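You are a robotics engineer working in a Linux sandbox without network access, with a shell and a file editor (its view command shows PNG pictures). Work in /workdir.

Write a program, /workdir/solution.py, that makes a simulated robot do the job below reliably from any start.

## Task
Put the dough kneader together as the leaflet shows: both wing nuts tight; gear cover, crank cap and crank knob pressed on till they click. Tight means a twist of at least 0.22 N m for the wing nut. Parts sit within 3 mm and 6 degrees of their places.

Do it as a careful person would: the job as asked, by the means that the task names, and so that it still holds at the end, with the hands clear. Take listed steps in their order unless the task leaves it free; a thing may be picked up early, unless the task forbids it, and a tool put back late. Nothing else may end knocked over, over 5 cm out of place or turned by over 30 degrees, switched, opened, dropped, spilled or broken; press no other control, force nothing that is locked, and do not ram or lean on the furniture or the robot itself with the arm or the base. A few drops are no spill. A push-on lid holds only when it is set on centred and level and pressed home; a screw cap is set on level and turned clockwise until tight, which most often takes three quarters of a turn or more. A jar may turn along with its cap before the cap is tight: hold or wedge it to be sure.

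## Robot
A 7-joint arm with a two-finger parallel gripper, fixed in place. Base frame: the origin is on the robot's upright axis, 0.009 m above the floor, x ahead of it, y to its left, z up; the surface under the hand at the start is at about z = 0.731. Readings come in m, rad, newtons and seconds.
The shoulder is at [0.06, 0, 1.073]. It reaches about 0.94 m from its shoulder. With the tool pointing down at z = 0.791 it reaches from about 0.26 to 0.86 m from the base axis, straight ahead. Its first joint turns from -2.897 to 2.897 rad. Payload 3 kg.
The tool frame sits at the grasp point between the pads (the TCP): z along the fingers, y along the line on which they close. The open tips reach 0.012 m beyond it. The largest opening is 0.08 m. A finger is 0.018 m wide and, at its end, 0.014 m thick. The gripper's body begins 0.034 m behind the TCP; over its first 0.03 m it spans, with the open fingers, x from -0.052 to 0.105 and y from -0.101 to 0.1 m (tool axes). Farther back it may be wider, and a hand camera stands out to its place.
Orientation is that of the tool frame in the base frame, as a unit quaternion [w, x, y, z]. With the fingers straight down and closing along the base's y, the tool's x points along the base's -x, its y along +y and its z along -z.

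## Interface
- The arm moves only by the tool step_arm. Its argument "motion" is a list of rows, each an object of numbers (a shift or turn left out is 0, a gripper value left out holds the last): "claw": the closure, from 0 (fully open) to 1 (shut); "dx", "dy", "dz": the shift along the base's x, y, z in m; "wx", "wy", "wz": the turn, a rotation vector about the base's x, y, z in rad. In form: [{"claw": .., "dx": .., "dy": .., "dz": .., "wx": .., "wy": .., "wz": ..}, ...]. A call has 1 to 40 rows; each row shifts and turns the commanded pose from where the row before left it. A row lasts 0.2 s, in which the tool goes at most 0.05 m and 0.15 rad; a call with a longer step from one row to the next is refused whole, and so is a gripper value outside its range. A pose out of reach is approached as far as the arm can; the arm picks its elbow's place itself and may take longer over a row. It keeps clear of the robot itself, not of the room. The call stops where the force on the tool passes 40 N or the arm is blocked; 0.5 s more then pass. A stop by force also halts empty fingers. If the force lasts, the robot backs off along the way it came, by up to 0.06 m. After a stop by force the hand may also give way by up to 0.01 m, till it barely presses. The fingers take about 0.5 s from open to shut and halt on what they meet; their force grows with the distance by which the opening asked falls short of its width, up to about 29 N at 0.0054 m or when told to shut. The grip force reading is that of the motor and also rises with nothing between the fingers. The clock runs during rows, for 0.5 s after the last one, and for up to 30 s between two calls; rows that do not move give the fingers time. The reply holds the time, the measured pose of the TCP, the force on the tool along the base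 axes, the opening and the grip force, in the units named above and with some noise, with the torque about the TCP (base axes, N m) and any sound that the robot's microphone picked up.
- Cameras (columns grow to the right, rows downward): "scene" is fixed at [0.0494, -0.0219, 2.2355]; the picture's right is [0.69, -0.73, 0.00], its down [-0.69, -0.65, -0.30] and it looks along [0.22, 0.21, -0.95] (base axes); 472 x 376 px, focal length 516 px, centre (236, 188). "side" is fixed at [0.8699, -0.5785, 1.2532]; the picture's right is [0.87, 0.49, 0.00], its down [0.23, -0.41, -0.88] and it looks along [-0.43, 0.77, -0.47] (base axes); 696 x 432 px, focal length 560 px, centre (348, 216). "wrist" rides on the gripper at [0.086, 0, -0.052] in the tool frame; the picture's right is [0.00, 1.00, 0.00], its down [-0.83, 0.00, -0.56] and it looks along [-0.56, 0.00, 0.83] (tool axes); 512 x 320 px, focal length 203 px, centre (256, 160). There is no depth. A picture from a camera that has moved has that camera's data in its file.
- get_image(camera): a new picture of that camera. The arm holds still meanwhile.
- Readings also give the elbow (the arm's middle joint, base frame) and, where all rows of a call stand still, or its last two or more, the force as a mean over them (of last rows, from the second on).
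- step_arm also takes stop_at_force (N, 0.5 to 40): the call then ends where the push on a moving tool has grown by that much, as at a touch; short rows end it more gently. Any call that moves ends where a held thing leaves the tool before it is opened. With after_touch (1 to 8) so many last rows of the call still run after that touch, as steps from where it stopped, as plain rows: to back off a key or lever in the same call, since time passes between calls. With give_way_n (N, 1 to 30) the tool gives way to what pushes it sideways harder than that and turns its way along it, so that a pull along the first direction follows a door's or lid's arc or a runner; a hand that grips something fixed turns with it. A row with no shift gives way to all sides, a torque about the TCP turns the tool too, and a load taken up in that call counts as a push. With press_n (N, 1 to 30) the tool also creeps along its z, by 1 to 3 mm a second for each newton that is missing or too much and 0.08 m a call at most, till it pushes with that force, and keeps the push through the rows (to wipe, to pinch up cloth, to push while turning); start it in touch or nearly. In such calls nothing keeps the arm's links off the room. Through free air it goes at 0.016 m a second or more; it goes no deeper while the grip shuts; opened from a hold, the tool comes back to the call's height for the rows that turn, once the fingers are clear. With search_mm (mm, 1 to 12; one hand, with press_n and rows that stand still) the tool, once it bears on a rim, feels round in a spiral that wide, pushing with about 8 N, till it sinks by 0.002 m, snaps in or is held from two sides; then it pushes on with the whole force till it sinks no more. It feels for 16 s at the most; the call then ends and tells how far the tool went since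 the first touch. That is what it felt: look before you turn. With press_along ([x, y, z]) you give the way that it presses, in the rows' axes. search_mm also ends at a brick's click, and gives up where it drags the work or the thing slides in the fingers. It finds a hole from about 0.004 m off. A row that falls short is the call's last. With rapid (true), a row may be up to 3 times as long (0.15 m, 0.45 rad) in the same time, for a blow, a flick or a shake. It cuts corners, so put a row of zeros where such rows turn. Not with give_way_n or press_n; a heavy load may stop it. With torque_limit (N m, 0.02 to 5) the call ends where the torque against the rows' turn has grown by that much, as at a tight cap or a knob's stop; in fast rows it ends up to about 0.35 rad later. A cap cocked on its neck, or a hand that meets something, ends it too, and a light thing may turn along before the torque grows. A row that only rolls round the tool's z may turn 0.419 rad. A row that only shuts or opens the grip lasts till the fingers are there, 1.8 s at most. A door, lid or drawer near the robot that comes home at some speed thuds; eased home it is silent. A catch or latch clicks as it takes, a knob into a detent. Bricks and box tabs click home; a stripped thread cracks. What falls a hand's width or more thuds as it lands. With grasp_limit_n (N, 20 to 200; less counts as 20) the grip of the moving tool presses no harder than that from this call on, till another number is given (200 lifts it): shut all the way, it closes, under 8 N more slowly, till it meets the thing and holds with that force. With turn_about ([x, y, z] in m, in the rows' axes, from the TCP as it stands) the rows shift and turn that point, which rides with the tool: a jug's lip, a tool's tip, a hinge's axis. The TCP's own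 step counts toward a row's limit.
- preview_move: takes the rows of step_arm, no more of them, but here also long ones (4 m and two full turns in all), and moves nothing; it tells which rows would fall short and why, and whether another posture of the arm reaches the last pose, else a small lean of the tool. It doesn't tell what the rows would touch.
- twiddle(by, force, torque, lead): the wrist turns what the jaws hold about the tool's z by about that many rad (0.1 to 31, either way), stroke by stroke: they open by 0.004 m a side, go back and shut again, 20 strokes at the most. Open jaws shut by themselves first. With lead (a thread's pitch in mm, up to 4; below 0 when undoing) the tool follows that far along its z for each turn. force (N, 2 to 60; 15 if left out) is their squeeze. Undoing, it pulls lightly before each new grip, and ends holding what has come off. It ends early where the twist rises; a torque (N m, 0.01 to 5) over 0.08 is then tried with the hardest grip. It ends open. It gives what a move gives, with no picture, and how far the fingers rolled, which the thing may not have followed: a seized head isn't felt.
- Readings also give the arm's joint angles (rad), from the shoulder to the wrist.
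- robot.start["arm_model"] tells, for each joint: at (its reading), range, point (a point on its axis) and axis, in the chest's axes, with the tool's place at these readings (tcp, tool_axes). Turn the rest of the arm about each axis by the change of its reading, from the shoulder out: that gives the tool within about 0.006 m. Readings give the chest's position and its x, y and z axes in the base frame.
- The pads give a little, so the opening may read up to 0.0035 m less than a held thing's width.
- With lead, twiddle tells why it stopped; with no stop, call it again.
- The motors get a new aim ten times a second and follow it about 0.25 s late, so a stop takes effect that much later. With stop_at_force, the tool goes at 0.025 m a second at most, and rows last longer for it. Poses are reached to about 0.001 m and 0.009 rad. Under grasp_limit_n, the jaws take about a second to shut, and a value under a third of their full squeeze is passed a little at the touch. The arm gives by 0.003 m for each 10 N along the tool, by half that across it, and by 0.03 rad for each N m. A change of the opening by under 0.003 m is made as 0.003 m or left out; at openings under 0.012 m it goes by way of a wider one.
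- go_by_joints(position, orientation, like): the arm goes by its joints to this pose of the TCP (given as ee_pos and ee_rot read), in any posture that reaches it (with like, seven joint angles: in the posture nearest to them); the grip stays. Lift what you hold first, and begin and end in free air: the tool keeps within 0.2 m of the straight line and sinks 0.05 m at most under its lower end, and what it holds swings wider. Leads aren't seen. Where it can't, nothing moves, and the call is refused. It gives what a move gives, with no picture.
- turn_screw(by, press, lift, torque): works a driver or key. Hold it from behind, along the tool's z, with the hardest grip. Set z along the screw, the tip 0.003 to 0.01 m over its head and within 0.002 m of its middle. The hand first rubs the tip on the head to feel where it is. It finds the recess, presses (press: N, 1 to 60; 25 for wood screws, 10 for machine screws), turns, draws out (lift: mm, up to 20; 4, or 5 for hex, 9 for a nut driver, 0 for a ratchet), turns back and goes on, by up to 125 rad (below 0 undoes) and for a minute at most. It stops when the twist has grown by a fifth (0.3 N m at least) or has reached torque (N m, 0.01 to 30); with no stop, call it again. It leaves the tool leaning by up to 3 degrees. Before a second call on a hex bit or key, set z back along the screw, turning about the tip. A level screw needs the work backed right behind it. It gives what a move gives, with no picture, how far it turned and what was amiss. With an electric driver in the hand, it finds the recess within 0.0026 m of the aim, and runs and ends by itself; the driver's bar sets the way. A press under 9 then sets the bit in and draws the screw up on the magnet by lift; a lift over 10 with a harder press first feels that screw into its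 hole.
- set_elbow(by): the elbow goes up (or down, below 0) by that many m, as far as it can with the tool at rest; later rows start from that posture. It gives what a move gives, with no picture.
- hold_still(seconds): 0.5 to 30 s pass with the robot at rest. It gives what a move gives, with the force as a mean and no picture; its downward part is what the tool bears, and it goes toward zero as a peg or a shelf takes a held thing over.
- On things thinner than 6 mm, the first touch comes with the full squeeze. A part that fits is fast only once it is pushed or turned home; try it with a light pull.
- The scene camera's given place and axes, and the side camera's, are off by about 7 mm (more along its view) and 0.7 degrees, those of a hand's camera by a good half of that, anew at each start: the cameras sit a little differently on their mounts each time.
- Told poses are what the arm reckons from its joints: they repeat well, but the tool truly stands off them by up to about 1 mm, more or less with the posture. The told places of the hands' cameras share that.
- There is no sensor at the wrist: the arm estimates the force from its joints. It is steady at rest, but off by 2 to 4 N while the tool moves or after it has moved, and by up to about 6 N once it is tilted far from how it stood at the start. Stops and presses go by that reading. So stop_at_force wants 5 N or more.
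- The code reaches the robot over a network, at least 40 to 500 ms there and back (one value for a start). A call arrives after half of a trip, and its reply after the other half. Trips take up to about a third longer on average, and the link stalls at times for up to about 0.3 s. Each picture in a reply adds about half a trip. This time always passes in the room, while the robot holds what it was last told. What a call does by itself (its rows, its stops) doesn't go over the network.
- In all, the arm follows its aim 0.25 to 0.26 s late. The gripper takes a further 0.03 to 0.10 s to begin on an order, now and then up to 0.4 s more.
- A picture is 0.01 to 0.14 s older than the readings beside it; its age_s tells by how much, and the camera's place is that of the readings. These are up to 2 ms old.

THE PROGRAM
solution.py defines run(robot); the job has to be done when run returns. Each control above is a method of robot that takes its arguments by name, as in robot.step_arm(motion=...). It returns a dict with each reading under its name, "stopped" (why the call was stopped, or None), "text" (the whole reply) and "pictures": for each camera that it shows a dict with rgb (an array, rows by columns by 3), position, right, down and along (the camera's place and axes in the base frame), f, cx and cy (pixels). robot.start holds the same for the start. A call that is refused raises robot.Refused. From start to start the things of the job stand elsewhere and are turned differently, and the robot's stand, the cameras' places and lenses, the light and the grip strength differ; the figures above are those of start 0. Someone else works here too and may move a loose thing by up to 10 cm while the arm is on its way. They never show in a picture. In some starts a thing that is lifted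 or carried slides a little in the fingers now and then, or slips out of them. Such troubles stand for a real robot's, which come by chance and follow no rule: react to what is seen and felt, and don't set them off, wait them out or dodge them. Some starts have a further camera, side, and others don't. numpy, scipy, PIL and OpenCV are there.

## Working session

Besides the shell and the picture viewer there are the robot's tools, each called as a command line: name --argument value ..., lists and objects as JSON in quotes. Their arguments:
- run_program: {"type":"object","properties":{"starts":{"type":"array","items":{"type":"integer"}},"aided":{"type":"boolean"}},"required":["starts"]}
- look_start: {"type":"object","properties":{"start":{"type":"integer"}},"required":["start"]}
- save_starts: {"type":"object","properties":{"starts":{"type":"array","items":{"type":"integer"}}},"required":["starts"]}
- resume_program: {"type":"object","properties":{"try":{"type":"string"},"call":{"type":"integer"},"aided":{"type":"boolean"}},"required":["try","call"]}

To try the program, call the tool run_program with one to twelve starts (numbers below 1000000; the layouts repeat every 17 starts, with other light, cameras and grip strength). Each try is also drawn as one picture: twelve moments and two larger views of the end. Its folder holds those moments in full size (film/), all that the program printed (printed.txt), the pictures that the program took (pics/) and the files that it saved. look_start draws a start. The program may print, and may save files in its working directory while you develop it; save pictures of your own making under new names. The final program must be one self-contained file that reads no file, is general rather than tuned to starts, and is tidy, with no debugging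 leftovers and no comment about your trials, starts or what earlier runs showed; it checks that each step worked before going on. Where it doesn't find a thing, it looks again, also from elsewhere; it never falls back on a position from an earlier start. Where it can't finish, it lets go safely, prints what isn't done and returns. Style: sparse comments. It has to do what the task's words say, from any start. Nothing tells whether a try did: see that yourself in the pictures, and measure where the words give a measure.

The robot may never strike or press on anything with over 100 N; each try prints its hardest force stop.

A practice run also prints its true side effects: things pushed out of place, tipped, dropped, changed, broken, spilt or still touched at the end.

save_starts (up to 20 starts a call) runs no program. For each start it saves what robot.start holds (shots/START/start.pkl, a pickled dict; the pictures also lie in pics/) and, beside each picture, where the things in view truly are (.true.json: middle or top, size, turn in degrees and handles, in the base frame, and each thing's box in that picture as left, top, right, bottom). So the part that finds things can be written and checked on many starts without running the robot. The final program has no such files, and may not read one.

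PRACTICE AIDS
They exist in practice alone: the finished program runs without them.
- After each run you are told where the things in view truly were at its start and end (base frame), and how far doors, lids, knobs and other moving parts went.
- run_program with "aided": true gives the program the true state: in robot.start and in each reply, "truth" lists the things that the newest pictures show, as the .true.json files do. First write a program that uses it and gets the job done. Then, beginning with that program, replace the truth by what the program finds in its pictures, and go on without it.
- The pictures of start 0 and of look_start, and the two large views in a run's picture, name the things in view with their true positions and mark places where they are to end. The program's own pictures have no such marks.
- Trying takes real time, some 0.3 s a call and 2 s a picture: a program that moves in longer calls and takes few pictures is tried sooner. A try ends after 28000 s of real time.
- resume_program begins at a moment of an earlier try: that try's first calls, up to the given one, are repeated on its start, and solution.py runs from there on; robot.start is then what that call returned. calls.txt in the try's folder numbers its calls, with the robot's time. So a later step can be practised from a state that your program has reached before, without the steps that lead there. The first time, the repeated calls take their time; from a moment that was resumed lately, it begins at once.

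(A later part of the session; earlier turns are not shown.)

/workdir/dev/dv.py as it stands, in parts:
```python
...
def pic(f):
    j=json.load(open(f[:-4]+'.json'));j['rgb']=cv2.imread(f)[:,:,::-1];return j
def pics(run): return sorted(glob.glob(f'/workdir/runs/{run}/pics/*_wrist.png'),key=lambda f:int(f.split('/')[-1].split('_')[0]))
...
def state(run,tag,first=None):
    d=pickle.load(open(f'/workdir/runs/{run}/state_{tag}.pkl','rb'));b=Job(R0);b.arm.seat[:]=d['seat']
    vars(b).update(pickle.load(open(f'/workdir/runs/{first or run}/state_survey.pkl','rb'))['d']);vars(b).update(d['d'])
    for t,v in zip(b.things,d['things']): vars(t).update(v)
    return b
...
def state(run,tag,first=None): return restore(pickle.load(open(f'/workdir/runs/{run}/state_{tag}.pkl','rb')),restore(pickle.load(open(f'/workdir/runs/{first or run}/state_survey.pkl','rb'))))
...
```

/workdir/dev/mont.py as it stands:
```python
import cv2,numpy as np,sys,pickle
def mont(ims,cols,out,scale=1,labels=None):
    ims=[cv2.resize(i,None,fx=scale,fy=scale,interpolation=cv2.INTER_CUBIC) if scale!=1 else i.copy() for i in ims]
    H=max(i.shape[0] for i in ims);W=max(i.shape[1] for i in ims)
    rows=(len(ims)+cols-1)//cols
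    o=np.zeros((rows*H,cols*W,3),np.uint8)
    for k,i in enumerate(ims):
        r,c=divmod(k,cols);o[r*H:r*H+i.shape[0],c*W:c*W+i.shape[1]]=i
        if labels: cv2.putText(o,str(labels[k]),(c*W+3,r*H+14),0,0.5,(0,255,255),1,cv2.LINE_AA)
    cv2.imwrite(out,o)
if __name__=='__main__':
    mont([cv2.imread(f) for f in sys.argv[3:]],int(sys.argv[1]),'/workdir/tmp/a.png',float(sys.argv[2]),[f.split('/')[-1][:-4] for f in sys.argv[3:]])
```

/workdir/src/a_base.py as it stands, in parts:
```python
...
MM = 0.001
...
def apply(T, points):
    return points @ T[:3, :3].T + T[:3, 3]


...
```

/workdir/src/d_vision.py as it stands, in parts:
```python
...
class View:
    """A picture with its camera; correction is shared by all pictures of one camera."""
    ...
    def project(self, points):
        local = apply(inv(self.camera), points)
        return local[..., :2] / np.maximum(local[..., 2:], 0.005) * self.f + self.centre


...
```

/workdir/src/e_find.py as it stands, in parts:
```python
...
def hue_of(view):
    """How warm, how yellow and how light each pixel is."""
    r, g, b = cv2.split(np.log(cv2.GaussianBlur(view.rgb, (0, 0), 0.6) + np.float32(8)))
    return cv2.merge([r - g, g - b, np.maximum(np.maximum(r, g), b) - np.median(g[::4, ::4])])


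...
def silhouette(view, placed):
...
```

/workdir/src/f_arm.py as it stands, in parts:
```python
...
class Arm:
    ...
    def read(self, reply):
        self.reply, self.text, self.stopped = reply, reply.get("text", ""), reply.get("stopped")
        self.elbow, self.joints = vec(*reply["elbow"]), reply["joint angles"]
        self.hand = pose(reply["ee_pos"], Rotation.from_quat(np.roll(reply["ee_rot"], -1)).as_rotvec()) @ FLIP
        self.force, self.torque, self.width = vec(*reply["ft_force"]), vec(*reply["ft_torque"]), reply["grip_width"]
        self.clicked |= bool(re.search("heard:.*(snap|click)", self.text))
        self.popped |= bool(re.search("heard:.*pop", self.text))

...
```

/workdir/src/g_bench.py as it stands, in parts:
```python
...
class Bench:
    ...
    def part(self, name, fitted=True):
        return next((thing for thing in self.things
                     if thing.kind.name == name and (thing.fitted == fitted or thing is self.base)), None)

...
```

```bash
cd /workdir && head -40 runs/037_start99/log.txt | cut -c1-170; cat dev/dv.py; cat tmp/h2.py; cat dev/pm.py
```

```text
base [244.04 407.67 742.56] yaw 150.2 tilt [0. 0.] 0.7718120075088233
bridge [387.87   0.08  19.8 ] yaw 88.1 tilt [ 0. -0.] 0.99
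bowl [-344.53   93.29    7.45] yaw 57.1 tilt [0. 0.] 0.99
cover [216.13 130.64   7.49] yaw -1.8 tilt [ 0. -0.] 0.99
sleeve [355.44 411.25  11.63] yaw 151.1 tilt [43.5 78.8] 0.55
sleeve False 0.00
dripper [ -70.77 -158.13    0.05] yaw 11.3 tilt [0. 0.] 1.04
blade [-416.18 -108.53    8.39] yaw 131.2 tilt [ 0. -0.] 0.90
crank [199.19  56.61   8.36] yaw -1.8 tilt [ 0. -0.] 1.01
gear [473.56  17.83  -0.12] yaw 23.5 tilt [ 0. -0.] 0.96
knob [197.24  -3.88   9.3 ] yaw 19.4 tilt [ 0. -0.] 0.56
bush [317.56  -7.7    7.74] yaw 34.2 tilt [0. 0.] 0.93
cap [257.46  -5.68   8.33] yaw 25.8 tilt [0. 0.] 0.94
nut [  59.05 -130.67   -0.28] yaw 168.4 tilt [0. 0.] 1.00
nut [276.69 269.76  -0.18] yaw -172.7 tilt [0. 0.] 1.10
rod False 0.00
shaft [-207.46   14.41    8.01] yaw 55.7 tilt [ 0. -0.] 0.96
pinion [ 312.16 -108.72    7.64] yaw 16.7 tilt [ 0. -0.] 0.78
washer [  60.24 -129.88    4.54] yaw 42.7 tilt [0. 0.] 0.89
washer [  58.96 -130.59    7.43] yaw 23.3 tilt [-8.   5.1] 0.89
  closeup base [ 0.08 -0.22 -0.47] yaw -0.1 tilt [0. 0.] 0.99
  closeup sleeve [-0.78 -2.53  4.45] yaw 0.0 tilt [-2.7 -0. ] 0.36
  rescan sleeve [347.78 392.25   4.37] yaw 170.7 tilt [14.6 88.8] 0.41 [0.36 0.17 0.41]
  closeup sleeve [-2.29  1.45 -0.65] yaw 0.0 tilt [-1.1 -0. ] 0.39
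  rescan sleeve [450.9  374.63   5.4 ] yaw -8.9 tilt [-13.9 -88.9] 0.44 [0.39 0.21 0.44]
  searched sleeve []
  searched sleeve []
  searched sleeve [('[444.92 354.76  22.4 ] yaw -24.3 tilt [-37.1 -82. ]', '0.56'), ('[441.01 343.72  30.82] yaw -27.2 tilt [-41.1 -80.1]', '0.56')]
  closeup sleeve [ 3.93 -8.05 -2.36] yaw 0.0 tilt [2. 0.] 0.41
  rescan sleeve [443.75 346.45  26.33] yaw -22.4 tilt [-34.3 -83.2] 0.41 [0.41 0.28 0.41]
  closeup sleeve [-4.07  5.33 -1.89] yaw 0.0 tilt [5.4 0. ] 0.42
  rescan sleeve [445.13 347.6   26.75] yaw -21.7 tilt [-33.3 -83.6] 0.42 [0.42 0.26 0.41]
  searched sleeve [('[345.92 385.76   8.43] yaw 174.3 tilt [ 9.  89.6]', '0.57')]
  closeup sleeve [-3.88 -5.7   0.88] yaw 0.0 tilt [-3.  0.] 0.42
  rescan sleeve [349.19 397.03   1.27] yaw 152.9 tilt [18.7 86.3] 0.48 [0.42 0.23 0.48]
  searched sleeve []
  searched sleeve []
  searched sleeve []
  closeup knob [ 0.08 -0.06 -0.53] yaw -24.8 tilt [ 0. -0.] 0.61
  rescan knob [197.27  -3.44   9.29] yaw 32.2 tilt [ 0. -0.] 0.61 [0.61 0.61 0.26 0.33]
import os;os.environ['OMP_NUM_THREADS']='1';os.environ['OPENBLAS_NUM_THREADS']='1'
import sys,glob,pickle,time;sys.path.insert(0,'/workdir/dev')
from mont import mont
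for f in sorted(glob.glob('/workdir/src/*.py')): exec(compile(open(f).read(),f,'exec'))
np.set_printoptions(precision=2,suppress=True,linewidth=200)
def show(T): return f"{T[:3,3]*1000} yaw {np.degrees(yaw_of(T)):.1f} tilt {np.degrees(norm(tilt_of(T))):.1f}"
def over(shape,T,v,size=380,pad=1.15,draw=True,focus=None):
    uv=v.project(apply(T,shape.cloud if focus is None else focus));c=(uv.min(0)+uv.max(0))/2;h=max((uv.max(0)-uv.min(0)).max()/2*pad,8);k=size/2/h
    M=np.array([[-k,0,size/2+k*c[0]],[0,-k,size/2+k*c[1]]])
    im=cv2.warpAffine(v.rgb[:,:,::-1].copy(),M,(size,size),flags=cv2.INTER_CUBIC)
    if draw:
        o=Outline(shape,T,v)
        for p in v.project(apply(T,o.points)):
            q=M@[*p,1];cv2.circle(im,(int(q[0]*16),int(q[1]*16)),12,(255,0,255),-1,cv2.LINE_AA,4)
    return im
def truthT(t): return standing(vec(*t['centre'][:2],t['foot_top_z'][0]),np.radians(t['yaw']))
STARTS=[0,1,2,3,4,5,6,7,8,9,10,11,12,13,15,16]
def load(st):
    S=pickle.load(open(glob.glob(f'/workdir/runs/00[67]_start{st}/shots.pkl')[0],'rb'));C=np.eye(4)
    V=[View(s['pic'],C,0.08) for s in S];T={t['name']:truthT(t) for t in S[0]['truth']}
    calibrate(C,SHAPES['bridge'],T['kneader bridge'],V[14:23])
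    th={}
    for s in S:
        for t in s['truth']: th[(t['name'],round(t['centre'][0],2),round(t['centre'][1],2))]=t
    return V,T,list(th.values()),C
NAMES={'dough blade':'blade','post washer':'washer','steel pinion':'pinion','water dripper':'dripper','gear cover':'cover','brass bush':'bush','large gear':'gear','breaker rod':'rod','drive shaft':'shaft','pillar sleeve':'sleeve','kneader base':'base','kneader crank':'crank','kneader bowl':'bowl','kneader bridge':'bridge','wing nut':'nut','crank knob':'knob','crank cap':'cap'}
def truth_parts(th):
    out=[]
    for t in th:
        n=NAMES[t['name']];c=SHAPES[n].cloud;m=(c.min(0)+c.max(0))/2;T=truthT(t)@shift(-m[0],-m[1])
        if not any(a==n and norm(T[:3,3]-b[:3,3])<.01 for a,b,_ in out): out.append((n,T,t))
    return out
import json
cv2.setNumThreads(1)
def pic(f):
    j=json.load(open(f[:-4]+'.json'));j['rgb']=cv2.imread(f)[:,:,::-1];return j
def pics(run): return sorted(glob.glob(f'/workdir/runs/{run}/pics/*_wrist.png'),key=lambda f:int(f.split('/')[-1].split('_')[0]))
from pm import picfile
def log(*a): print(*a)
class R0: start=dict(ee_pos=[.4,.2,1.05],ee_rot=[0,0,1,0],ft_force=[0,0,0],ft_torque=[0,0,0],grip_width=.08,elbow=[.06,0,2],**{'joint angles':[0]*7})
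def state(run,tag,first=None):
    d=pickle.load(open(f'/workdir/runs/{run}/state_{tag}.pkl','rb'));b=Job(R0);b.arm.seat[:]=d['seat']
    vars(b).update(pickle.load(open(f'/workdir/runs/{first or run}/state_survey.pkl','rb'))['d']);vars(b).update(d['d'])
    for t,v in zip(b.things,d['things']): vars(t).update(v)
    return b
import re
def survey_views(run):
    C=np.eye(4);fs=[f for f in pics(run) if not f.endswith('/000_wrist.png')][:18];V=[View(pic(f),C,0.08) for f in fs]
    v=[float(x) for x in re.findall(r'-?\d+\.?\d*',open(f'/workdir/runs/{run}/log.txt').readline())]
    f=bearing(vec(*v[:3])/1000)-np.pi/2
    return V,calibrate(C,SHAPES['base'],standing(vec(*v[:3])/1000,f+wrap(np.radians(v[3])-f,np.pi)),V),C
def restore(d,b=None):
    b=b or Job(R0);b.arm.seat[:]=d['seat'];vars(b).update(d['d'])
    if 'ground' in d: b.ground=Ground(np.eye(4));vars(b.ground).update(d['ground'])
    for t,v in zip(b.things,d['things']): vars(t).update(v)
    return b
def stock(st): return restore(pickle.load(open(f'/workdir/tmp/stock{st}.pkl','rb')))
def state(run,tag,first=None): return restore(pickle.load(open(f'/workdir/runs/{run}/state_{tag}.pkl','rb')),restore(pickle.load(open(f'/workdir/runs/{first or run}/state_survey.pkl','rb'))))
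def rel(b,T): return show(inv(b.base.T)@T)
exec(open('/workdir/dev/dv.py').read())
b=state('034_start75',8);t=b.part('nut',False);print(rel(b,t.T));s=STEPS[9]
b.choose_grasp(t,[(shift(z=w.loose)@g,w.toll) for w in s.ways() for g in b.goals(s)[0]],b.obstacles(t))
# montage by call number:  pm.py cols scale run:call ...
import sys,glob,re,cv2;sys.path.insert(0,'/workdir/dev')
from mont import mont
def picfile(run,call):
    n=[int(m) for m in re.findall(r'# (\d+) get_image',open(f'/workdir/runs/{run}/texts.txt').read())]
    fs=sorted(glob.glob(f'/workdir/runs/{run}/pics/*_wrist.png'),key=lambda f:int(f.split('/')[-1].split('_')[0]))
    fs=fs[len(fs)-len(n):];k=min(range(len(n)),key=lambda i:(n[i]<call)*1e4+abs(n[i]-call));return fs[k]
if __name__=='__main__':
    a=[x.split(':') for x in sys.argv[3:]]
    for k,x in enumerate(a):
        if len(x)==1: a[k]=[a[k-1][0],x[0]]
    mont([cv2.imread(picfile(r,int(c))) for r,c in a],int(sys.argv[1]),'/workdir/tmp/a.png',float(sys.argv[2]),[':'.join(x) for x in a])
```

```bash
cd /workdir && sed -n 40,110p runs/037_start99/log.txt | cut -c1-150; cat src/c_parts.py | sed -n 95,150p; cat dev/mont.py
```

```text
  rescan knob [197.27  -3.44   9.29] yaw 32.2 tilt [ 0. -0.] 0.61 [0.61 0.61 0.26 0.33]
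  searched knob [('[ 162.56 -194.16   10.64] yaw 87.7 tilt [80.4 -3.2]', '0.65'), ('[  75.58 -192.02    7.29] yaw 86.3 tilt [77.8 -5.2]', '0.58'), ('[
  closeup knob [-13.85   6.38   3.64] yaw 8.3 tilt [-2.2 26.3] 0.16
  rescan knob [ 195.89 -204.47   10.41] yaw -7.6 tilt [-10.6 -79.8] 0.19 [0.16 0.12 0.19 0.1 ]
  closeup knob [-20.83   2.54   9.77] yaw 4.2 tilt [-0.1 33.2] 0.18
  rescan knob [  33.23 -203.61    8.95] yaw 173.0 tilt [ 9.9 79.9] 0.19 [0.18 0.12 0.19 0.09]
  closeup knob [-0.17  0.01 -1.77] yaw -15.4 tilt [ 0. -0.] 0.61
  rescan knob [197.36  -3.46   9.33] yaw 11.6 tilt [ 0. -0.] 0.61 [0.61 0.61 0.27 0.33]
  searched knob [('[197.34  -3.38  10.07] yaw 40.0 tilt [0. 0.]', '0.54')]
  closeup knob [-0.09 -0.11 -0.93] yaw -25.3 tilt [ 0. -0.] 0.62
  rescan knob [197.35  -3.52   9.15] yaw 4.3 tilt [ 0. -0.] 0.62 [0.62 0.62 0.28 0.34]
  searched knob []
  searched rod [('[ 65.68 -87.4    3.6 ] yaw -158.1 tilt [-32.   79.5]', '0.63')]
  closeup rod [0.31 0.28 6.4 ] yaw -6.6 tilt [ 1.8 -4. ] 0.48
  rescan rod [ 71.69 -85.29   4.39] yaw -163.0 tilt [-36.   82.2] 0.48 [0.48 0.11 0.17]
  searched rod [('[339.59 415.82   4.37] yaw 148.2 tilt [45.1 72.9]', '0.72')]
  closeup rod [-2.27 -3.7   0.36] yaw -0.2 tilt [ 0.2 -2. ] 0.64
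  rescan rod [341.98 418.69   2.14] yaw 148.1 tilt [46.  74.7] 0.64 [0.64 0.   0.34]
  searched rod [('[-132.71  -62.38    0.52] yaw 160.1 tilt [29.2 80.6]', '0.60'), ('[108.59 -68.93  21.06] yaw 21.1 tilt [ 32.2 -86.7]', '0.51')]
  closeup rod [ 2.82 -6.44  4.22] yaw -0.3 tilt [-4.2  0. ] 0.29
  rescan rod [-109.57  -59.3     4.38] yaw 156.2 tilt [35.3 78.5] 0.31 [0.29 0.22 0.31]
  closeup rod [ 0.06  1.72 -2.93] yaw -0.1 tilt [ 2.9 -0. ] 0.33
  rescan rod [110.74 -66.3   21.22] yaw 24.0 tilt [ 36.5 -85. ] 0.33 [0.33 0.13 0.33]
  closeup pinion [-0.2   0.09  0.1 ] yaw 0.2 tilt [0. 0.] 0.95
   keyed [ 11.51 -24.49  -0.49  23.51 -12.49] [0.52 0.52 0.52 0.51]
== state survey call 500 pic 228 t 783.1 cpu 168 MB 263 13:08:38
None
  grasp cover -2.4 [ 10.  -0. -28.] yaw -180.0 tilt [0. 0.] cost 0.0 roll 1.84 lean 0 w 58 True
  grasp blade -2.7 [  0.   0. -49.] yaw -75.0 tilt [0. 0.] cost 0.0 roll 1.09 lean 0 w 22 True
  grasp crank -1.1 [  0.    0.  -14.5] yaw -180.0 tilt [ 0. -0.] cost 0.0 roll 1.84 lean 0 w 22 True
  grasp gear -2.6 [  0.   -0.  -21.5] yaw -75.0 tilt [ 0. -0.] cost 0.0 roll 0.90 lean 0 w 22 True
  grasp knob 1.4 [ -3.2   -0.   -26.78] yaw -179.4 tilt [0. 8.] cost 1.8 roll 1.97 lean 8 w 26 True
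  grasp bush -2.8 [ -0.   0. -21.] yaw -97.0 tilt [0. 0.] cost 0.0 roll 1.28 lean 0 w 26 True
  grasp cap 1.3 [  0.81   0.   -14.23] yaw 20.5 tilt [ 0. -8.] cost 2.4 roll -1.03 lean 8 w 18 True
  grasp nut 16.3 [ -1.95   0.   -19.86] yaw 90.0 tilt [0. 8.] cost 2.8 roll -0.16 lean 8 w 36 False
  closeup nut [ 0.15  0.39 -0.2 ] yaw 0.4 tilt [ 0. -0.] 1.07
  grasp nut 16.7 [ -1.95   0.   -19.86] yaw 90.0 tilt [0. 8.] cost 2.8 roll -0.15 lean 8 w 36 False
  grasp nut 11.6 [  0.   0. -20.] yaw 90.0 tilt [0. 0.] cost 1.0 roll -0.15 lean 0 w 36 False
  in place nut [-0.4  -0.39  0.02] yaw 0.1 tilt [ 0. -0.] 1.33
  closed 10.0 0.0349 [0.9 0.2 0.3] [-0.17  0.    0.22] yaw -0.0 tilt [-0.2  0.2]
   track [-0.08 -0.2   0.44] yaw -0.6 tilt [-0.1  0.1] [0.73 0.73 0.73 0.4  0.73 0.73] 0.0349
  spot [ 508.07 -115.16    0.46] yaw 120.0 tilt [0. 0.] 1.4 hand lean 0
  grasp nut -2.7 [  0.   0. -14.] yaw -0.0 tilt [0. 0.] cost 0.0 roll 1.47 lean 0 w 16 True
  grasp nut -1.5 [  0.   0. -14.] yaw 0.0 tilt [0. 0.] cost 0.0 roll 2.01 lean 0 w 16 True
  grasp pinion -2.1 [  0.  -0. -33.] yaw 15.0 tilt [0. 0.] cost 0.0 roll 0.39 lean 0 w 15 True
== state -1 call 516 pic 233 t 828.2 cpu 174 MB 263 13:09:19
STEP 0 bowl None
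  review base [-0.04  0.02  0.12] yaw 0.1 tilt [0. 0.] 0.83
  closeup bowl [0.2  0.43 0.7 ] yaw 2.5 tilt [ 0. -0.] 0.86
  rescan bowl [-344.81   93.93    8.54] yaw 30.7 tilt [ 0. -0.] 0.87 [0.86 0.87 0.17 0.24]
  grasp bowl -1.9 [  0.    65.14 -97.37] yaw -84.3 tilt [-9.7  0. ] cost 0.0 roll -0.07 lean 10 w 4 True
  in place bowl [ 1.69 -1.49  0.1 ] yaw -0.0 tilt [0. 0.] 1.10
  closed 10.0 0.0038 [-0.5 -0.7  0.8] [-0.13  0.54  0.29] yaw 0.1 tilt [ 0.1 -0.1]
   track [ 0.   -0.41 -1.33] yaw -2.7 tilt [-0.3 -0.1] [0.53 0.67 0.53 0.38 0.53 0.68] 0.0038
   track [ 0.   -0.57 -0.66] yaw -2.6 tilt [-0.7 -0.2] [0.58 0.7  0.7  0.42 0.71 0.7 ] 0.0038
  in place base [ 0.41 -0.21 -0.02] yaw 0.3 tilt [ 0. -0.] 1.10
   track [ 0.   -0.59 -0.71] yaw -2.7 tilt [-0.7 -0.3] [0.61 0.74 0.74 0.47 0.74 0.74] 0.0038
  settled [-0.9  -0.37  7.86] yaw -0.0 tilt [-0.1  0.3] [0. 0. 0.]
  lower 0 [ 0.07  0.15 -0.58] yaw 0.0 tilt [-0.1  0. ] [ 1.3 -1.2  1.9] 
   track [ 0.01 -0.64 -0.58] yaw -2.5 tilt [-0.3 -0.5] [0.59 0.74 0.74 0.39 0.74 0.74] 0.0038
  press 8 [-0.2   0.25 -0.12] yaw 0.1 tilt [0.3 0.4] [1.4 0.  5.2] 
  review base [ 0.17 -0.06  0.27] yaw -0.0 tilt [0. 0.] 0.76
  review bowl [-1.65  0.4  19.82] yaw 26.1 tilt [ 0. -0.] 0.75
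  PLACED bowl [-1.23  1.17 -0.18] 5.708813343159766e-08 0.7529906384611704
== state 0 call 558 pic 247 t 915.7 cpu 180 MB 263 13:10:35
STEP 1 shaft None
  closeup shaft [ 0.07 -0.4  -0.27] yaw 6.4 tilt [0. 0.] 0.90
  grasp shaft -2.8 [   0.   -0. -118.] yaw -90.0 tilt [0. 0.] cost 0.0 roll 0.58 lean 0 w 10 True
  in place shaft [-0.01 -0.04 -0.  ] yaw -0.3 tilt [0. 0.] 1.25
  closed 10.0 0.0101 [0.8 0.6 1. ] [-0.29 -0.38  0.6 ] yaw 0.1 tilt [ 0.2 -0.3]
   track [-0.01 -0.26  0.01] yaw -0.1 tilt [0.  0.5] [0.77 0.77 0.77 0.7  0.74 0.67] 0.0101
def resting_poses(shape, period, two_faced):
    """The ways in which the shape can lie on a table, upright first."""
    planes, centre = ConvexHull(shape.cloud).equations, shape.cloud.mean(0)
    feet = centre - planes[:, :3] * (planes @ np.r_[centre, 1])[:, None]
    stable = (feet @ planes[:, :3].T + planes[:, 3]).max(1) < 0.2 * MM
    heights = norm(feet - centre)
    stable &= heights < 3.2 * heights.min()
    rests = [np.eye(4)]
    for up in -planes[stable, :3]:
        side = wrap(np.arctan2(up[1], up[0]), period) if period > 1.5 else 0
        up = heading(side) * norm(up[:2]) + UP * (abs(up[2]) if two_faced else up[2])
        if all(norm(rest[2, :3] - up) > 0.25 for rest in rests):
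            T = pose(turn=heading(side - np.pi / 2) * np.arccos(np.clip(up[2], -1, 1)))
            rests.append(shift(z=-apply(T, shape.cloud)[:, 2].min()) @ T)
    return rests


class Kind:
    """period: the turn that leaves it alike (0 if round). spots: balls (x, z, r) that show its tint.
    typical: the share of its edges that pictures show. tipping: the tilt at which it falls over."""

    def __init__(self, name, tint, typical, period, spots, floors=(0, 8)):
        self.name, self.shape, self.tint, self.period, self.typical = name, SHAPES[name], tint, period, typical
        self.spots = np.array([(x, 0, z) for x, z, _ in spots]) * MM
        self.blob = np.mean([r for _, _, r in spots]) * MM
        self.middle = self.spots.mean(0)
        self.floors = np.array(floors) * MM
        self.size = norm(self.shape.cloud - self.middle).max()
        self.span = norm((self.shape.cloud - self.middle)[:, :2]).max()
        self.rests = resting_poses(self.shape, period, name in ("sleeve", "washer"))
        cloud = self.shape.cloud - self.shape.cloud.mean(0)
        foot = cloud[cloud[:, 2] < cloud[:, 2].min() + 1 * MM]
        self.tipping = np.arctan2((foot[:, :2] @ polygon(1, 12).T).max(0).min(), -foot[0, 2])


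KINDS = {kind.name: kind for kind in (
    Kind("base", "red", 0.68, np.pi, [(0, 19, 80)], (-30, -20, -10, 0, 10, 20, 30)),
    Kind("bridge", "silver", 0.78, TURN, [(0, 8, 28)], (0, 8, 20)),
    Kind("bowl", "steel", 0.64, 0, [(0, 80, 70)]),
    Kind("cover", "red", 0.75, TURN, [(11, 20, 26)]),
    Kind("sleeve", "black", 0.74, 0, [(0, 20, 8), (0, 60, 8), (0, 95, 8)]),
    Kind("dripper", "blue", 0.78, 0, [(0, 32, 14)], (0, 8, 16)),
    Kind("blade", "white", 0.63, TURN / 3, [(0, 36, 11)]),
    Kind("crank", "silver", 0.63, TURN, [(32, 6, 7)]),
    Kind("gear", "white", 0.48, TURN / 22, [(0, 8, 20)]),
    Kind("knob", "black", 0.69, 0, [(0, 22, 11)]),
    Kind("bush", "brass", 0.74, 0, [(0, 12, 11)]),
    Kind("cap", "red", 0.72, 0, [(0, 7, 7)]),
    Kind("nut", "brass", 0.54, np.pi, [(0, 8, 8)]),
    Kind("rod", "black", 0.55, 0, [(0, 73, 7)]),
    Kind("shaft", "steel", 0.61, TURN / 6, [(0, 22, 8), (0, 60, 5), (0, 95, 5), (0, 126, 5)]),
    Kind("pinion", "steel", 0.41, TURN / 10, [(0, 14, 10), (0, 40, 6)]),
    Kind("washer", "steel", 0.7, 0, [(0, 1, 7)], (0, 8, 16)),
)}


import cv2,numpy as np,sys,pickle
def mont(ims,cols,out,scale=1,labels=None):
    ims=[cv2.resize(i,None,fx=scale,fy=scale,interpolation=cv2.INTER_CUBIC) if scale!=1 else i.copy() for i in ims]
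    H=max(i.shape[0] for i in ims);W=max(i.shape[1] for i in ims)
    rows=(len(ims)+cols-1)//cols
    o=np.zeros((rows*H,cols*W,3),np.uint8)
    for k,i in enumerate(ims):
        r,c=divmod(k,cols);o[r*H:r*H+i.shape[0],c*W:c*W+i.shape[1]]=i
        if labels: cv2.putText(o,str(labels[k]),(c*W+3,r*H+14),0,0.5,(0,255,255),1,cv2.LINE_AA)
    cv2.imwrite(out,o)
if __name__=='__main__':
    mont([cv2.imread(f) for f in sys.argv[3:]],int(sys.argv[1]),'/workdir/tmp/a.png',float(sys.argv[2]),[f.split('/')[-1][:-4] for f in sys.argv[3:]])
```

```bash
cd /workdir && cat > tmp/k1.py <<'E'
exec(open('/workdir/dev/dv.py').read())
fs=pics('037_start99');print(len(fs))
mont([cv2.imread(f) for f in fs[5:11]]+[cv2.imread(f) for f in pics('037_start102')[5:8]],3,'/workdir/tmp/a.png',1.0,[f.split('/')[-1] for f in fs[5:14]])
E
python3 tmp/k1.py
```

```text
403
```

View /workdir/tmp/a.png

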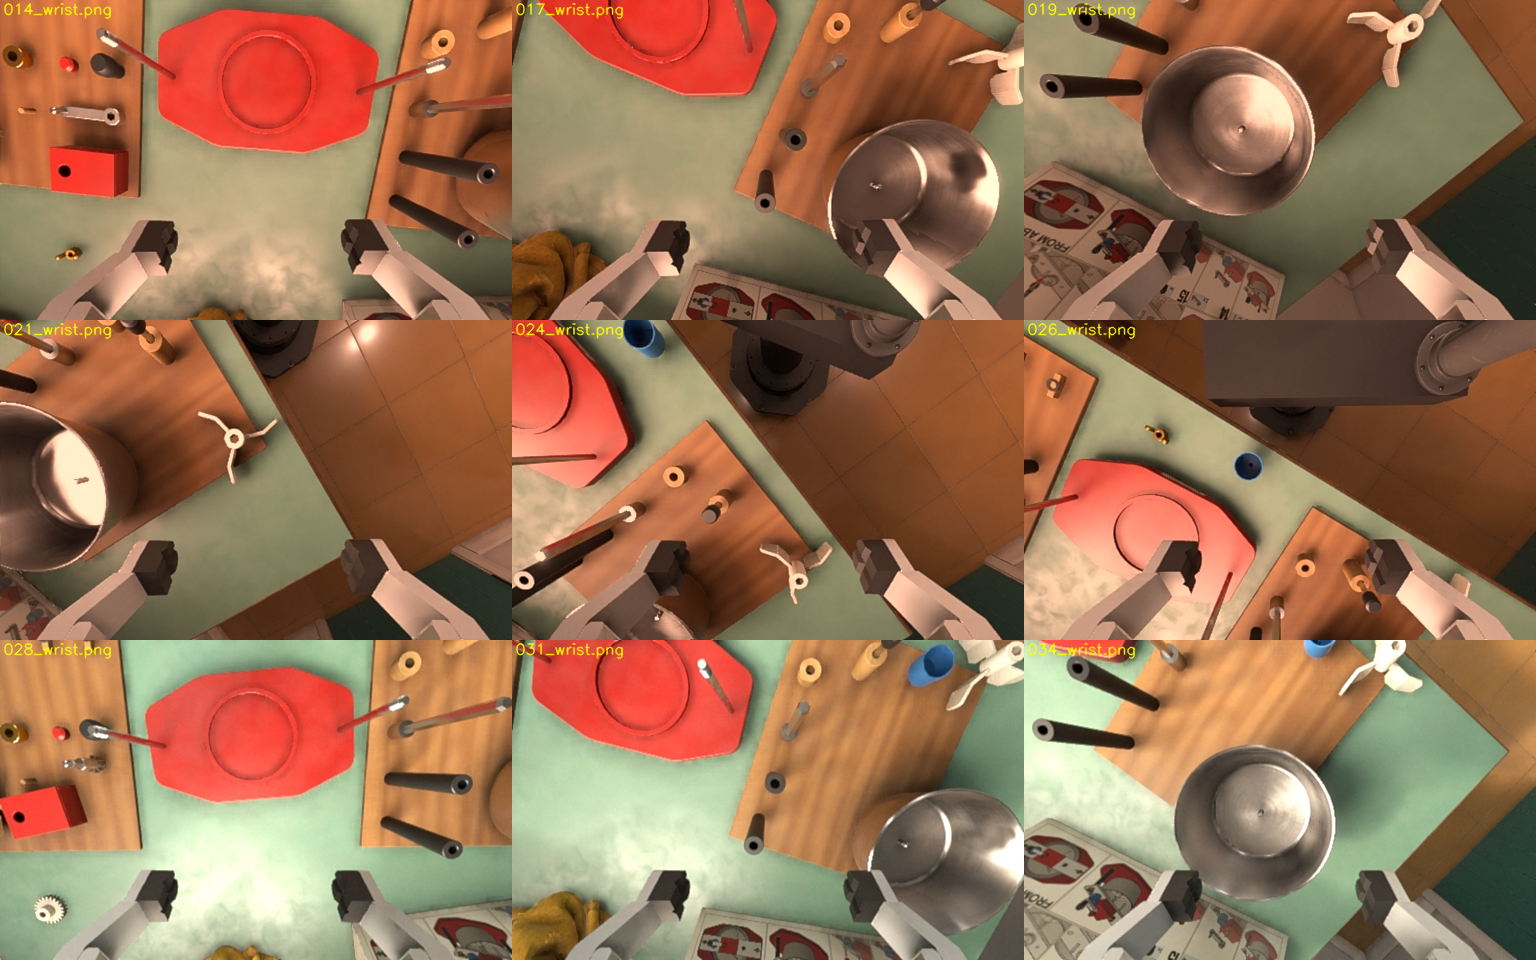

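```bash
cd /workdir && cat > tmp/k2.py <<'E'
exec(open('/workdir/dev/dv.py').read())
def finger_mask(v,opening=0.08):
    m=np.zeros(v.free.shape,np.uint8)
    for s in (-1,1):
        q=np.array([(10,s*48,12),(10,s*56,12),(11,s*62,30),(11,s*50,30)])*MM
        cv2.fillConvexPoly(m,np.round(v.project(apply(v.hand,q))).astype(np.int32),1)
    return m>0
ims=[]
for run in sorted(glob.glob('runs/03[3457]_start*')):
    run=run.split('/')[-1]
    try: b=state(run,'survey')
    except Exception as e: continue
    fs=[f for f in pics(run) if not f.endswith('/000_wrist.png')][:18]
    V=[View(pic(f),b.arm.seat,0.08) for f in fs]
    H=[hue_of(v) for v in V]
    F=np.array([np.median(h[finger_mask(v)],0) for v,h in zip(V,H)])
    out=f'{run} fing {np.median(F,0)} sd {F.std(0)[:2]}'
    for n in ('sleeve','knob','gear','blade','bridge'):
        t=b.part(n,False)
        if t.T is None or t.merit<0.58: out+=f' {n} ---';continue
        px=np.vstack([h[cv2.erode(silhouette(v,[(t.kind.shape,t.T)])&v.free,np.ones((3,3)))>0] for v,h in zip(V,H)])
        out+=f' {n[:2]} {np.median(px,0)[:2]} {t.merit:.2f}'
    print(out)
    if len(ims)<4:
        im=V[5].rgb[:,:,::-1].copy();im[finger_mask(V[5])]//=np.uint8([1,3,1]);ims.append(im)
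mont(ims,2,'tmp/a.png')
E
python3 tmp/k2.py
```

```text
033_start1 fing [-0.07  0.01  0.18] sd [0.08 0.06] sl [0. 0.] 1.03 kn [-0.04 -0.02] 1.02 ge [-0.05  0.01] 1.17 bl [-0.03  0.03] 1.06 br [-0.07 -0.05] 0.99
033_start10 fing [-0.05  0.03  0.16] sd [0.04 0.03] sl [0.   0.07] 1.06 kn [0.02 0.02] 1.06 ge [-0.02  0.04] 1.03 bl [0.   0.06] 1.05 br [-0.02  0.  ] 1.04
033_start11 fing [-0.01  0.06  0.13] sd [0.08 0.07] sl [0.1  0.08] 1.05 kn [0.05 0.03] 1.05 ge [0.03 0.06] 1.05 bl [0.04 0.09] 1.03 br [ 0.   -0.02] 0.99
033_start14 fing [-0.    0.07  0.12] sd [0.07 0.04] sl [0.07 0.08] 0.97 kn [0.04 0.05] 1.00 ge [0.02 0.08] 1.14 bl [0.03 0.09] 1.06 br [0.01 0.02] 0.99
033_start15 fing [0.01 0.1  0.36] sd [0.02 0.03] sl [0.14 0.17] 1.05 kn [0.08 0.12] 0.97 ge [0.02 0.09] 1.05 bl [0.08 0.16] 1.02 br [0.03 0.07] 1.00
033_start2 fing [-0.01  0.06  0.24] sd [0.08 0.07] sl [0.05 0.06] 1.05 kn [0.02 0.04] 1.05 ge [0.02 0.07] 1.17 bl [0.05 0.11] 1.02 br [-0.01  0.01] 1.03
033_start3 fing [-0.04 -0.    0.22] sd [0.1  0.08] sl [-0.02  0.  ] 1.07 kn [-0.02 -0.02] 1.13 ge [-0.01  0.01] 1.13 bl [0.01 0.03] 1.00 br [-0.03 -0.03] 1.02
033_start4 fing [0.02 0.09 0.16] sd [0.03 0.01] sl [0.09 0.11] 1.06 kn [0.04 0.06] 0.96 ge [0.03 0.07] 1.19 bl [0.05 0.09] 0.99 br [0.02 0.05] 1.03
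033_start5 fing [-0.02  0.07  0.09] sd [0.03 0.03] sl [0.07 0.1 ] 1.06 kn [0.04 0.06] 1.14 ge [0.   0.08] 0.99 bl [0.04 0.1 ] 1.03 br [0.   0.02] 1.04
033_start6 fing [0.04 0.09 0.18] sd [0.07 0.07] sl [0.13 0.13] 0.99 kn [0.11 0.08] 1.02 ge [0.04 0.08] 1.17 bl [0.07 0.11] 0.96 br [0.05 0.05] 1.04
033_start7 fing [0.03 0.1  0.16] sd [0.07 0.02] sl [0.13 0.11] 1.11 kn [0.07 0.06] 1.04 ge [0.06 0.09] 1.16 bl [0.07 0.11] 1.05 br [0.04 0.03] 1.04
033_start8 fing [-0.05  0.03  0.15] sd [0.09 0.08] sl [0.   0.04] 1.03 kn [-0.01  0.02] 0.98 ge [-0.03  0.04] 1.08 bl [0.01 0.08] 1.04 br [-0.04 -0.01] 1.01
034_start68 fing [-0.04 -0.01  0.13] sd [0.08 0.06] sl [0.05 0.  ] 0.99 kn [-0.   -0.03] 0.98 ge [-0.02  0.  ] 1.03 bl [0.01 0.03] 1.03 br [-0.04 -0.06] 0.98
034_start69 fing [-0.05  0.04  0.15] sd [0.08 0.07] sl [0.03 0.05] 1.09 kn [-0.02  0.  ] 1.08 ge [-0.01  0.05] 1.14 bl [-0.01  0.06] 1.02 br [-0.03  0.01] 1.02
034_start70 fing [0.   0.08 0.16] sd [0.06 0.07] sl [0.11 0.11] 1.07 kn [0.06 0.06] 1.08 ge [0.02 0.06] 0.93 bl [0.09 0.13] 1.02 br [0.   0.01] 1.02
034_start71 fing [0.   0.03 0.19] sd [0.08 0.06] sl [0.02 0.02] 1.01 kn [0.02 0.  ] 1.09 ge [0.02 0.03] 1.12 bl [0.05 0.06] 0.96 br [ 0.   -0.01] 1.02
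034_start72 fing [-0.02  0.1   0.18] sd [0.06 0.03] sl [0.03 0.11] 1.00 kn [0.02 0.07] 0.99 ge [0.01 0.09] 1.14 bl [0.05 0.11] 1.07 br [0.   0.03] 1.03
034_start73 fing [-0.01  0.05  0.17] sd [0.05 0.07] sl [0.07 0.08] 1.03 kn [0.02 0.04] 1.04 ge [0.   0.05] 0.98 bl [0.03 0.09] 1.03 br [-0.02 -0.  ] 1.02
034_start74 fing [0.01 0.09 0.22] sd [0.09 0.08] sl [0.08 0.1 ] 1.09 kn [0.02 0.06] 1.05 ge [0.02 0.08] 0.96 bl [0.02 0.11] 0.95 br [0.01 0.04] 1.04
034_start75 fing [0.04 0.03 0.28] sd [0.07 0.02] sl [0.12 0.06] 1.05 kn [0.08 0.02] 1.05 ge [0.07 0.06] 1.12 bl [0.07 0.07] 1.05 br [0.04 0.  ] 1.03
034_start76 fing [-0.02  0.    0.2 ] sd [0.04 0.03] sl [0.05 0.  ] 1.03 kn [ 0.02 -0.02] 1.04 ge [0.   0.02] 1.06 bl [0.04 0.06] 1.03 br [-0.01 -0.02] 1.03
034_start77 fing [0.03 0.06 0.28] sd [0.02 0.02] sl [0.14 0.15] 1.00 kn [0.13 0.11] 1.07 ge [0.07 0.1 ] 0.98 bl [0.03 0.12] 1.00 br [0.04 0.04] 1.03
034_start78 fing [0.03 0.08 0.25] sd [0.05 0.05] sl [0.07 0.08] 1.06 kn [0.08 0.05] 1.05 ge [0.05 0.09] 1.06 bl [0.09 0.12] 1.06 br [0.04 0.03] 1.03
034_start79 fing [0.02 0.1  0.14] sd [0.07 0.06] sl [0.14 0.15] 1.03 kn [0.08 0.09] 0.99 ge [0.03 0.07] 0.92 bl [0.06 0.13] 0.99 br [0.03 0.05] 0.97
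035_start75 fing [0.04 0.03 0.3 ] sd [0.06 0.02] sl [0.12 0.06] 1.06 kn [0.08 0.02] 1.05 ge [0.07 0.06] 1.12 bl [0.07 0.07] 1.05 br [0.04 0.  ] 1.03
035_start80 fing [0.03 0.14 0.18] sd [0.06 0.05] sl [0.11 0.2 ] 1.05 kn [0.09 0.14] 0.88 ge [0.05 0.15] 1.01 bl [0.05 0.17] 0.89 br [0.03 0.09] 1.03
035_start81 fing [-0.05 -0.01  0.2 ] sd [0.04 0.06] sl [ 0.   -0.02] 1.03 kn [-0.03 -0.04] 1.00 ge [-0.03  0.  ] 1.01 bl [-0.03  0.02] 1.08 br [-0.05 -0.06] 0.98
035_start82 fing [0.02 0.08 0.24] sd [0.09 0.04] sl [0.08 0.08] 0.94 kn [0.08 0.05] 0.93 ge [0.04 0.07] 1.06 bl [0.06 0.09] 1.00 br [0.04 0.03] 1.00
035_start83 fing [0.04 0.13 0.07] sd [0.06 0.06] sl [0.12 0.22] 1.09 kn [0.11 0.12] 1.12 ge [0.02 0.04] 0.88 bl [0.08 0.14] 0.95 br [0.05 0.06] 0.98
035_start84 fing [0.02 0.13 0.17] sd [0.09 0.03] sl [0.11 0.13] 1.00 kn [0.08 0.09] 1.02 ge [0.05 0.11] 1.06 bl [0.07 0.13] 1.00 br [0.02 0.04] 1.01
035_start85 fing [-0.    0.04  0.28] sd [0.03 0.03] sl [0.07 0.08] 1.09 kn [0.02 0.04] 0.98 ge [0.   0.06] 1.08 bl [0.02 0.11] 1.01 br [-0.01 -0.01] 1.00
035_start86 fing [-0.01  0.08  0.17] sd [0.08 0.07] sl [0.05 0.1 ] 1.09 kn [0.04 0.04] 1.12 ge [0.01 0.06] 1.07 bl [0.03 0.1 ] 1.03 br [0.   0.02] 1.02
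035_start87 fing [0.   0.09 0.1 ] sd [0.04 0.02] sl [0.08 0.11] 1.07 kn [0.02 0.06] 1.05 ge [0.   0.05] 1.28 bl [0.03 0.11] 1.02 br [0.   0.05] 1.02
035_start88 fing [0.02 0.07 0.09] sd [0.1  0.08] sl [0.06 0.11] 1.08 kn [0.05 0.05] 1.10 ge [0.02 0.05] 0.99 bl [0.07 0.11] 1.02 br [0.02 0.02] 1.02
035_start89 fing [0.02 0.12 0.23] sd [0.07 0.03] sl [0.08 0.15] 1.09 kn [0.07 0.07] 1.09 ge [0.05 0.1 ] 1.23 bl [0.09 0.13] 1.05 br [0.03 0.05] 1.03
035_start90 fing [0.   0.13 0.12] sd [0.05 0.06] sl [0.05 0.14] 1.05 kn [0.04 0.09] 1.11 ge [0.01 0.1 ] 0.95 bl [0.05 0.13] 1.03 br [0.02 0.08] 1.03
037_start102 fing [0.05 0.14 0.08] sd [0.07 0.06] sl [0.2  0.23] 1.04 kn [0.11 0.14] 1.00 ge [0.06 0.14] 0.93 bl [0.04 0.16] 0.99 br [0.05 0.09] 0.99
037_start93 fing [0.   0.12 0.12] sd [0.08 0.07] sl [0.04 0.14] 1.08 kn [0.04 0.1 ] 1.05 ge [0.02 0.11] 1.03 bl [0.06 0.15] 1.05 br [0.01 0.06] 1.03
037_start99 fing [0.23 0.23 0.22] sd [0.11 0.06] sleeve --- kn [0.36 0.23] 0.62 ge [0.26 0.23] 0.96 bl [0.29 0.24] 0.90 br [0.28 0.17] 0.99
```

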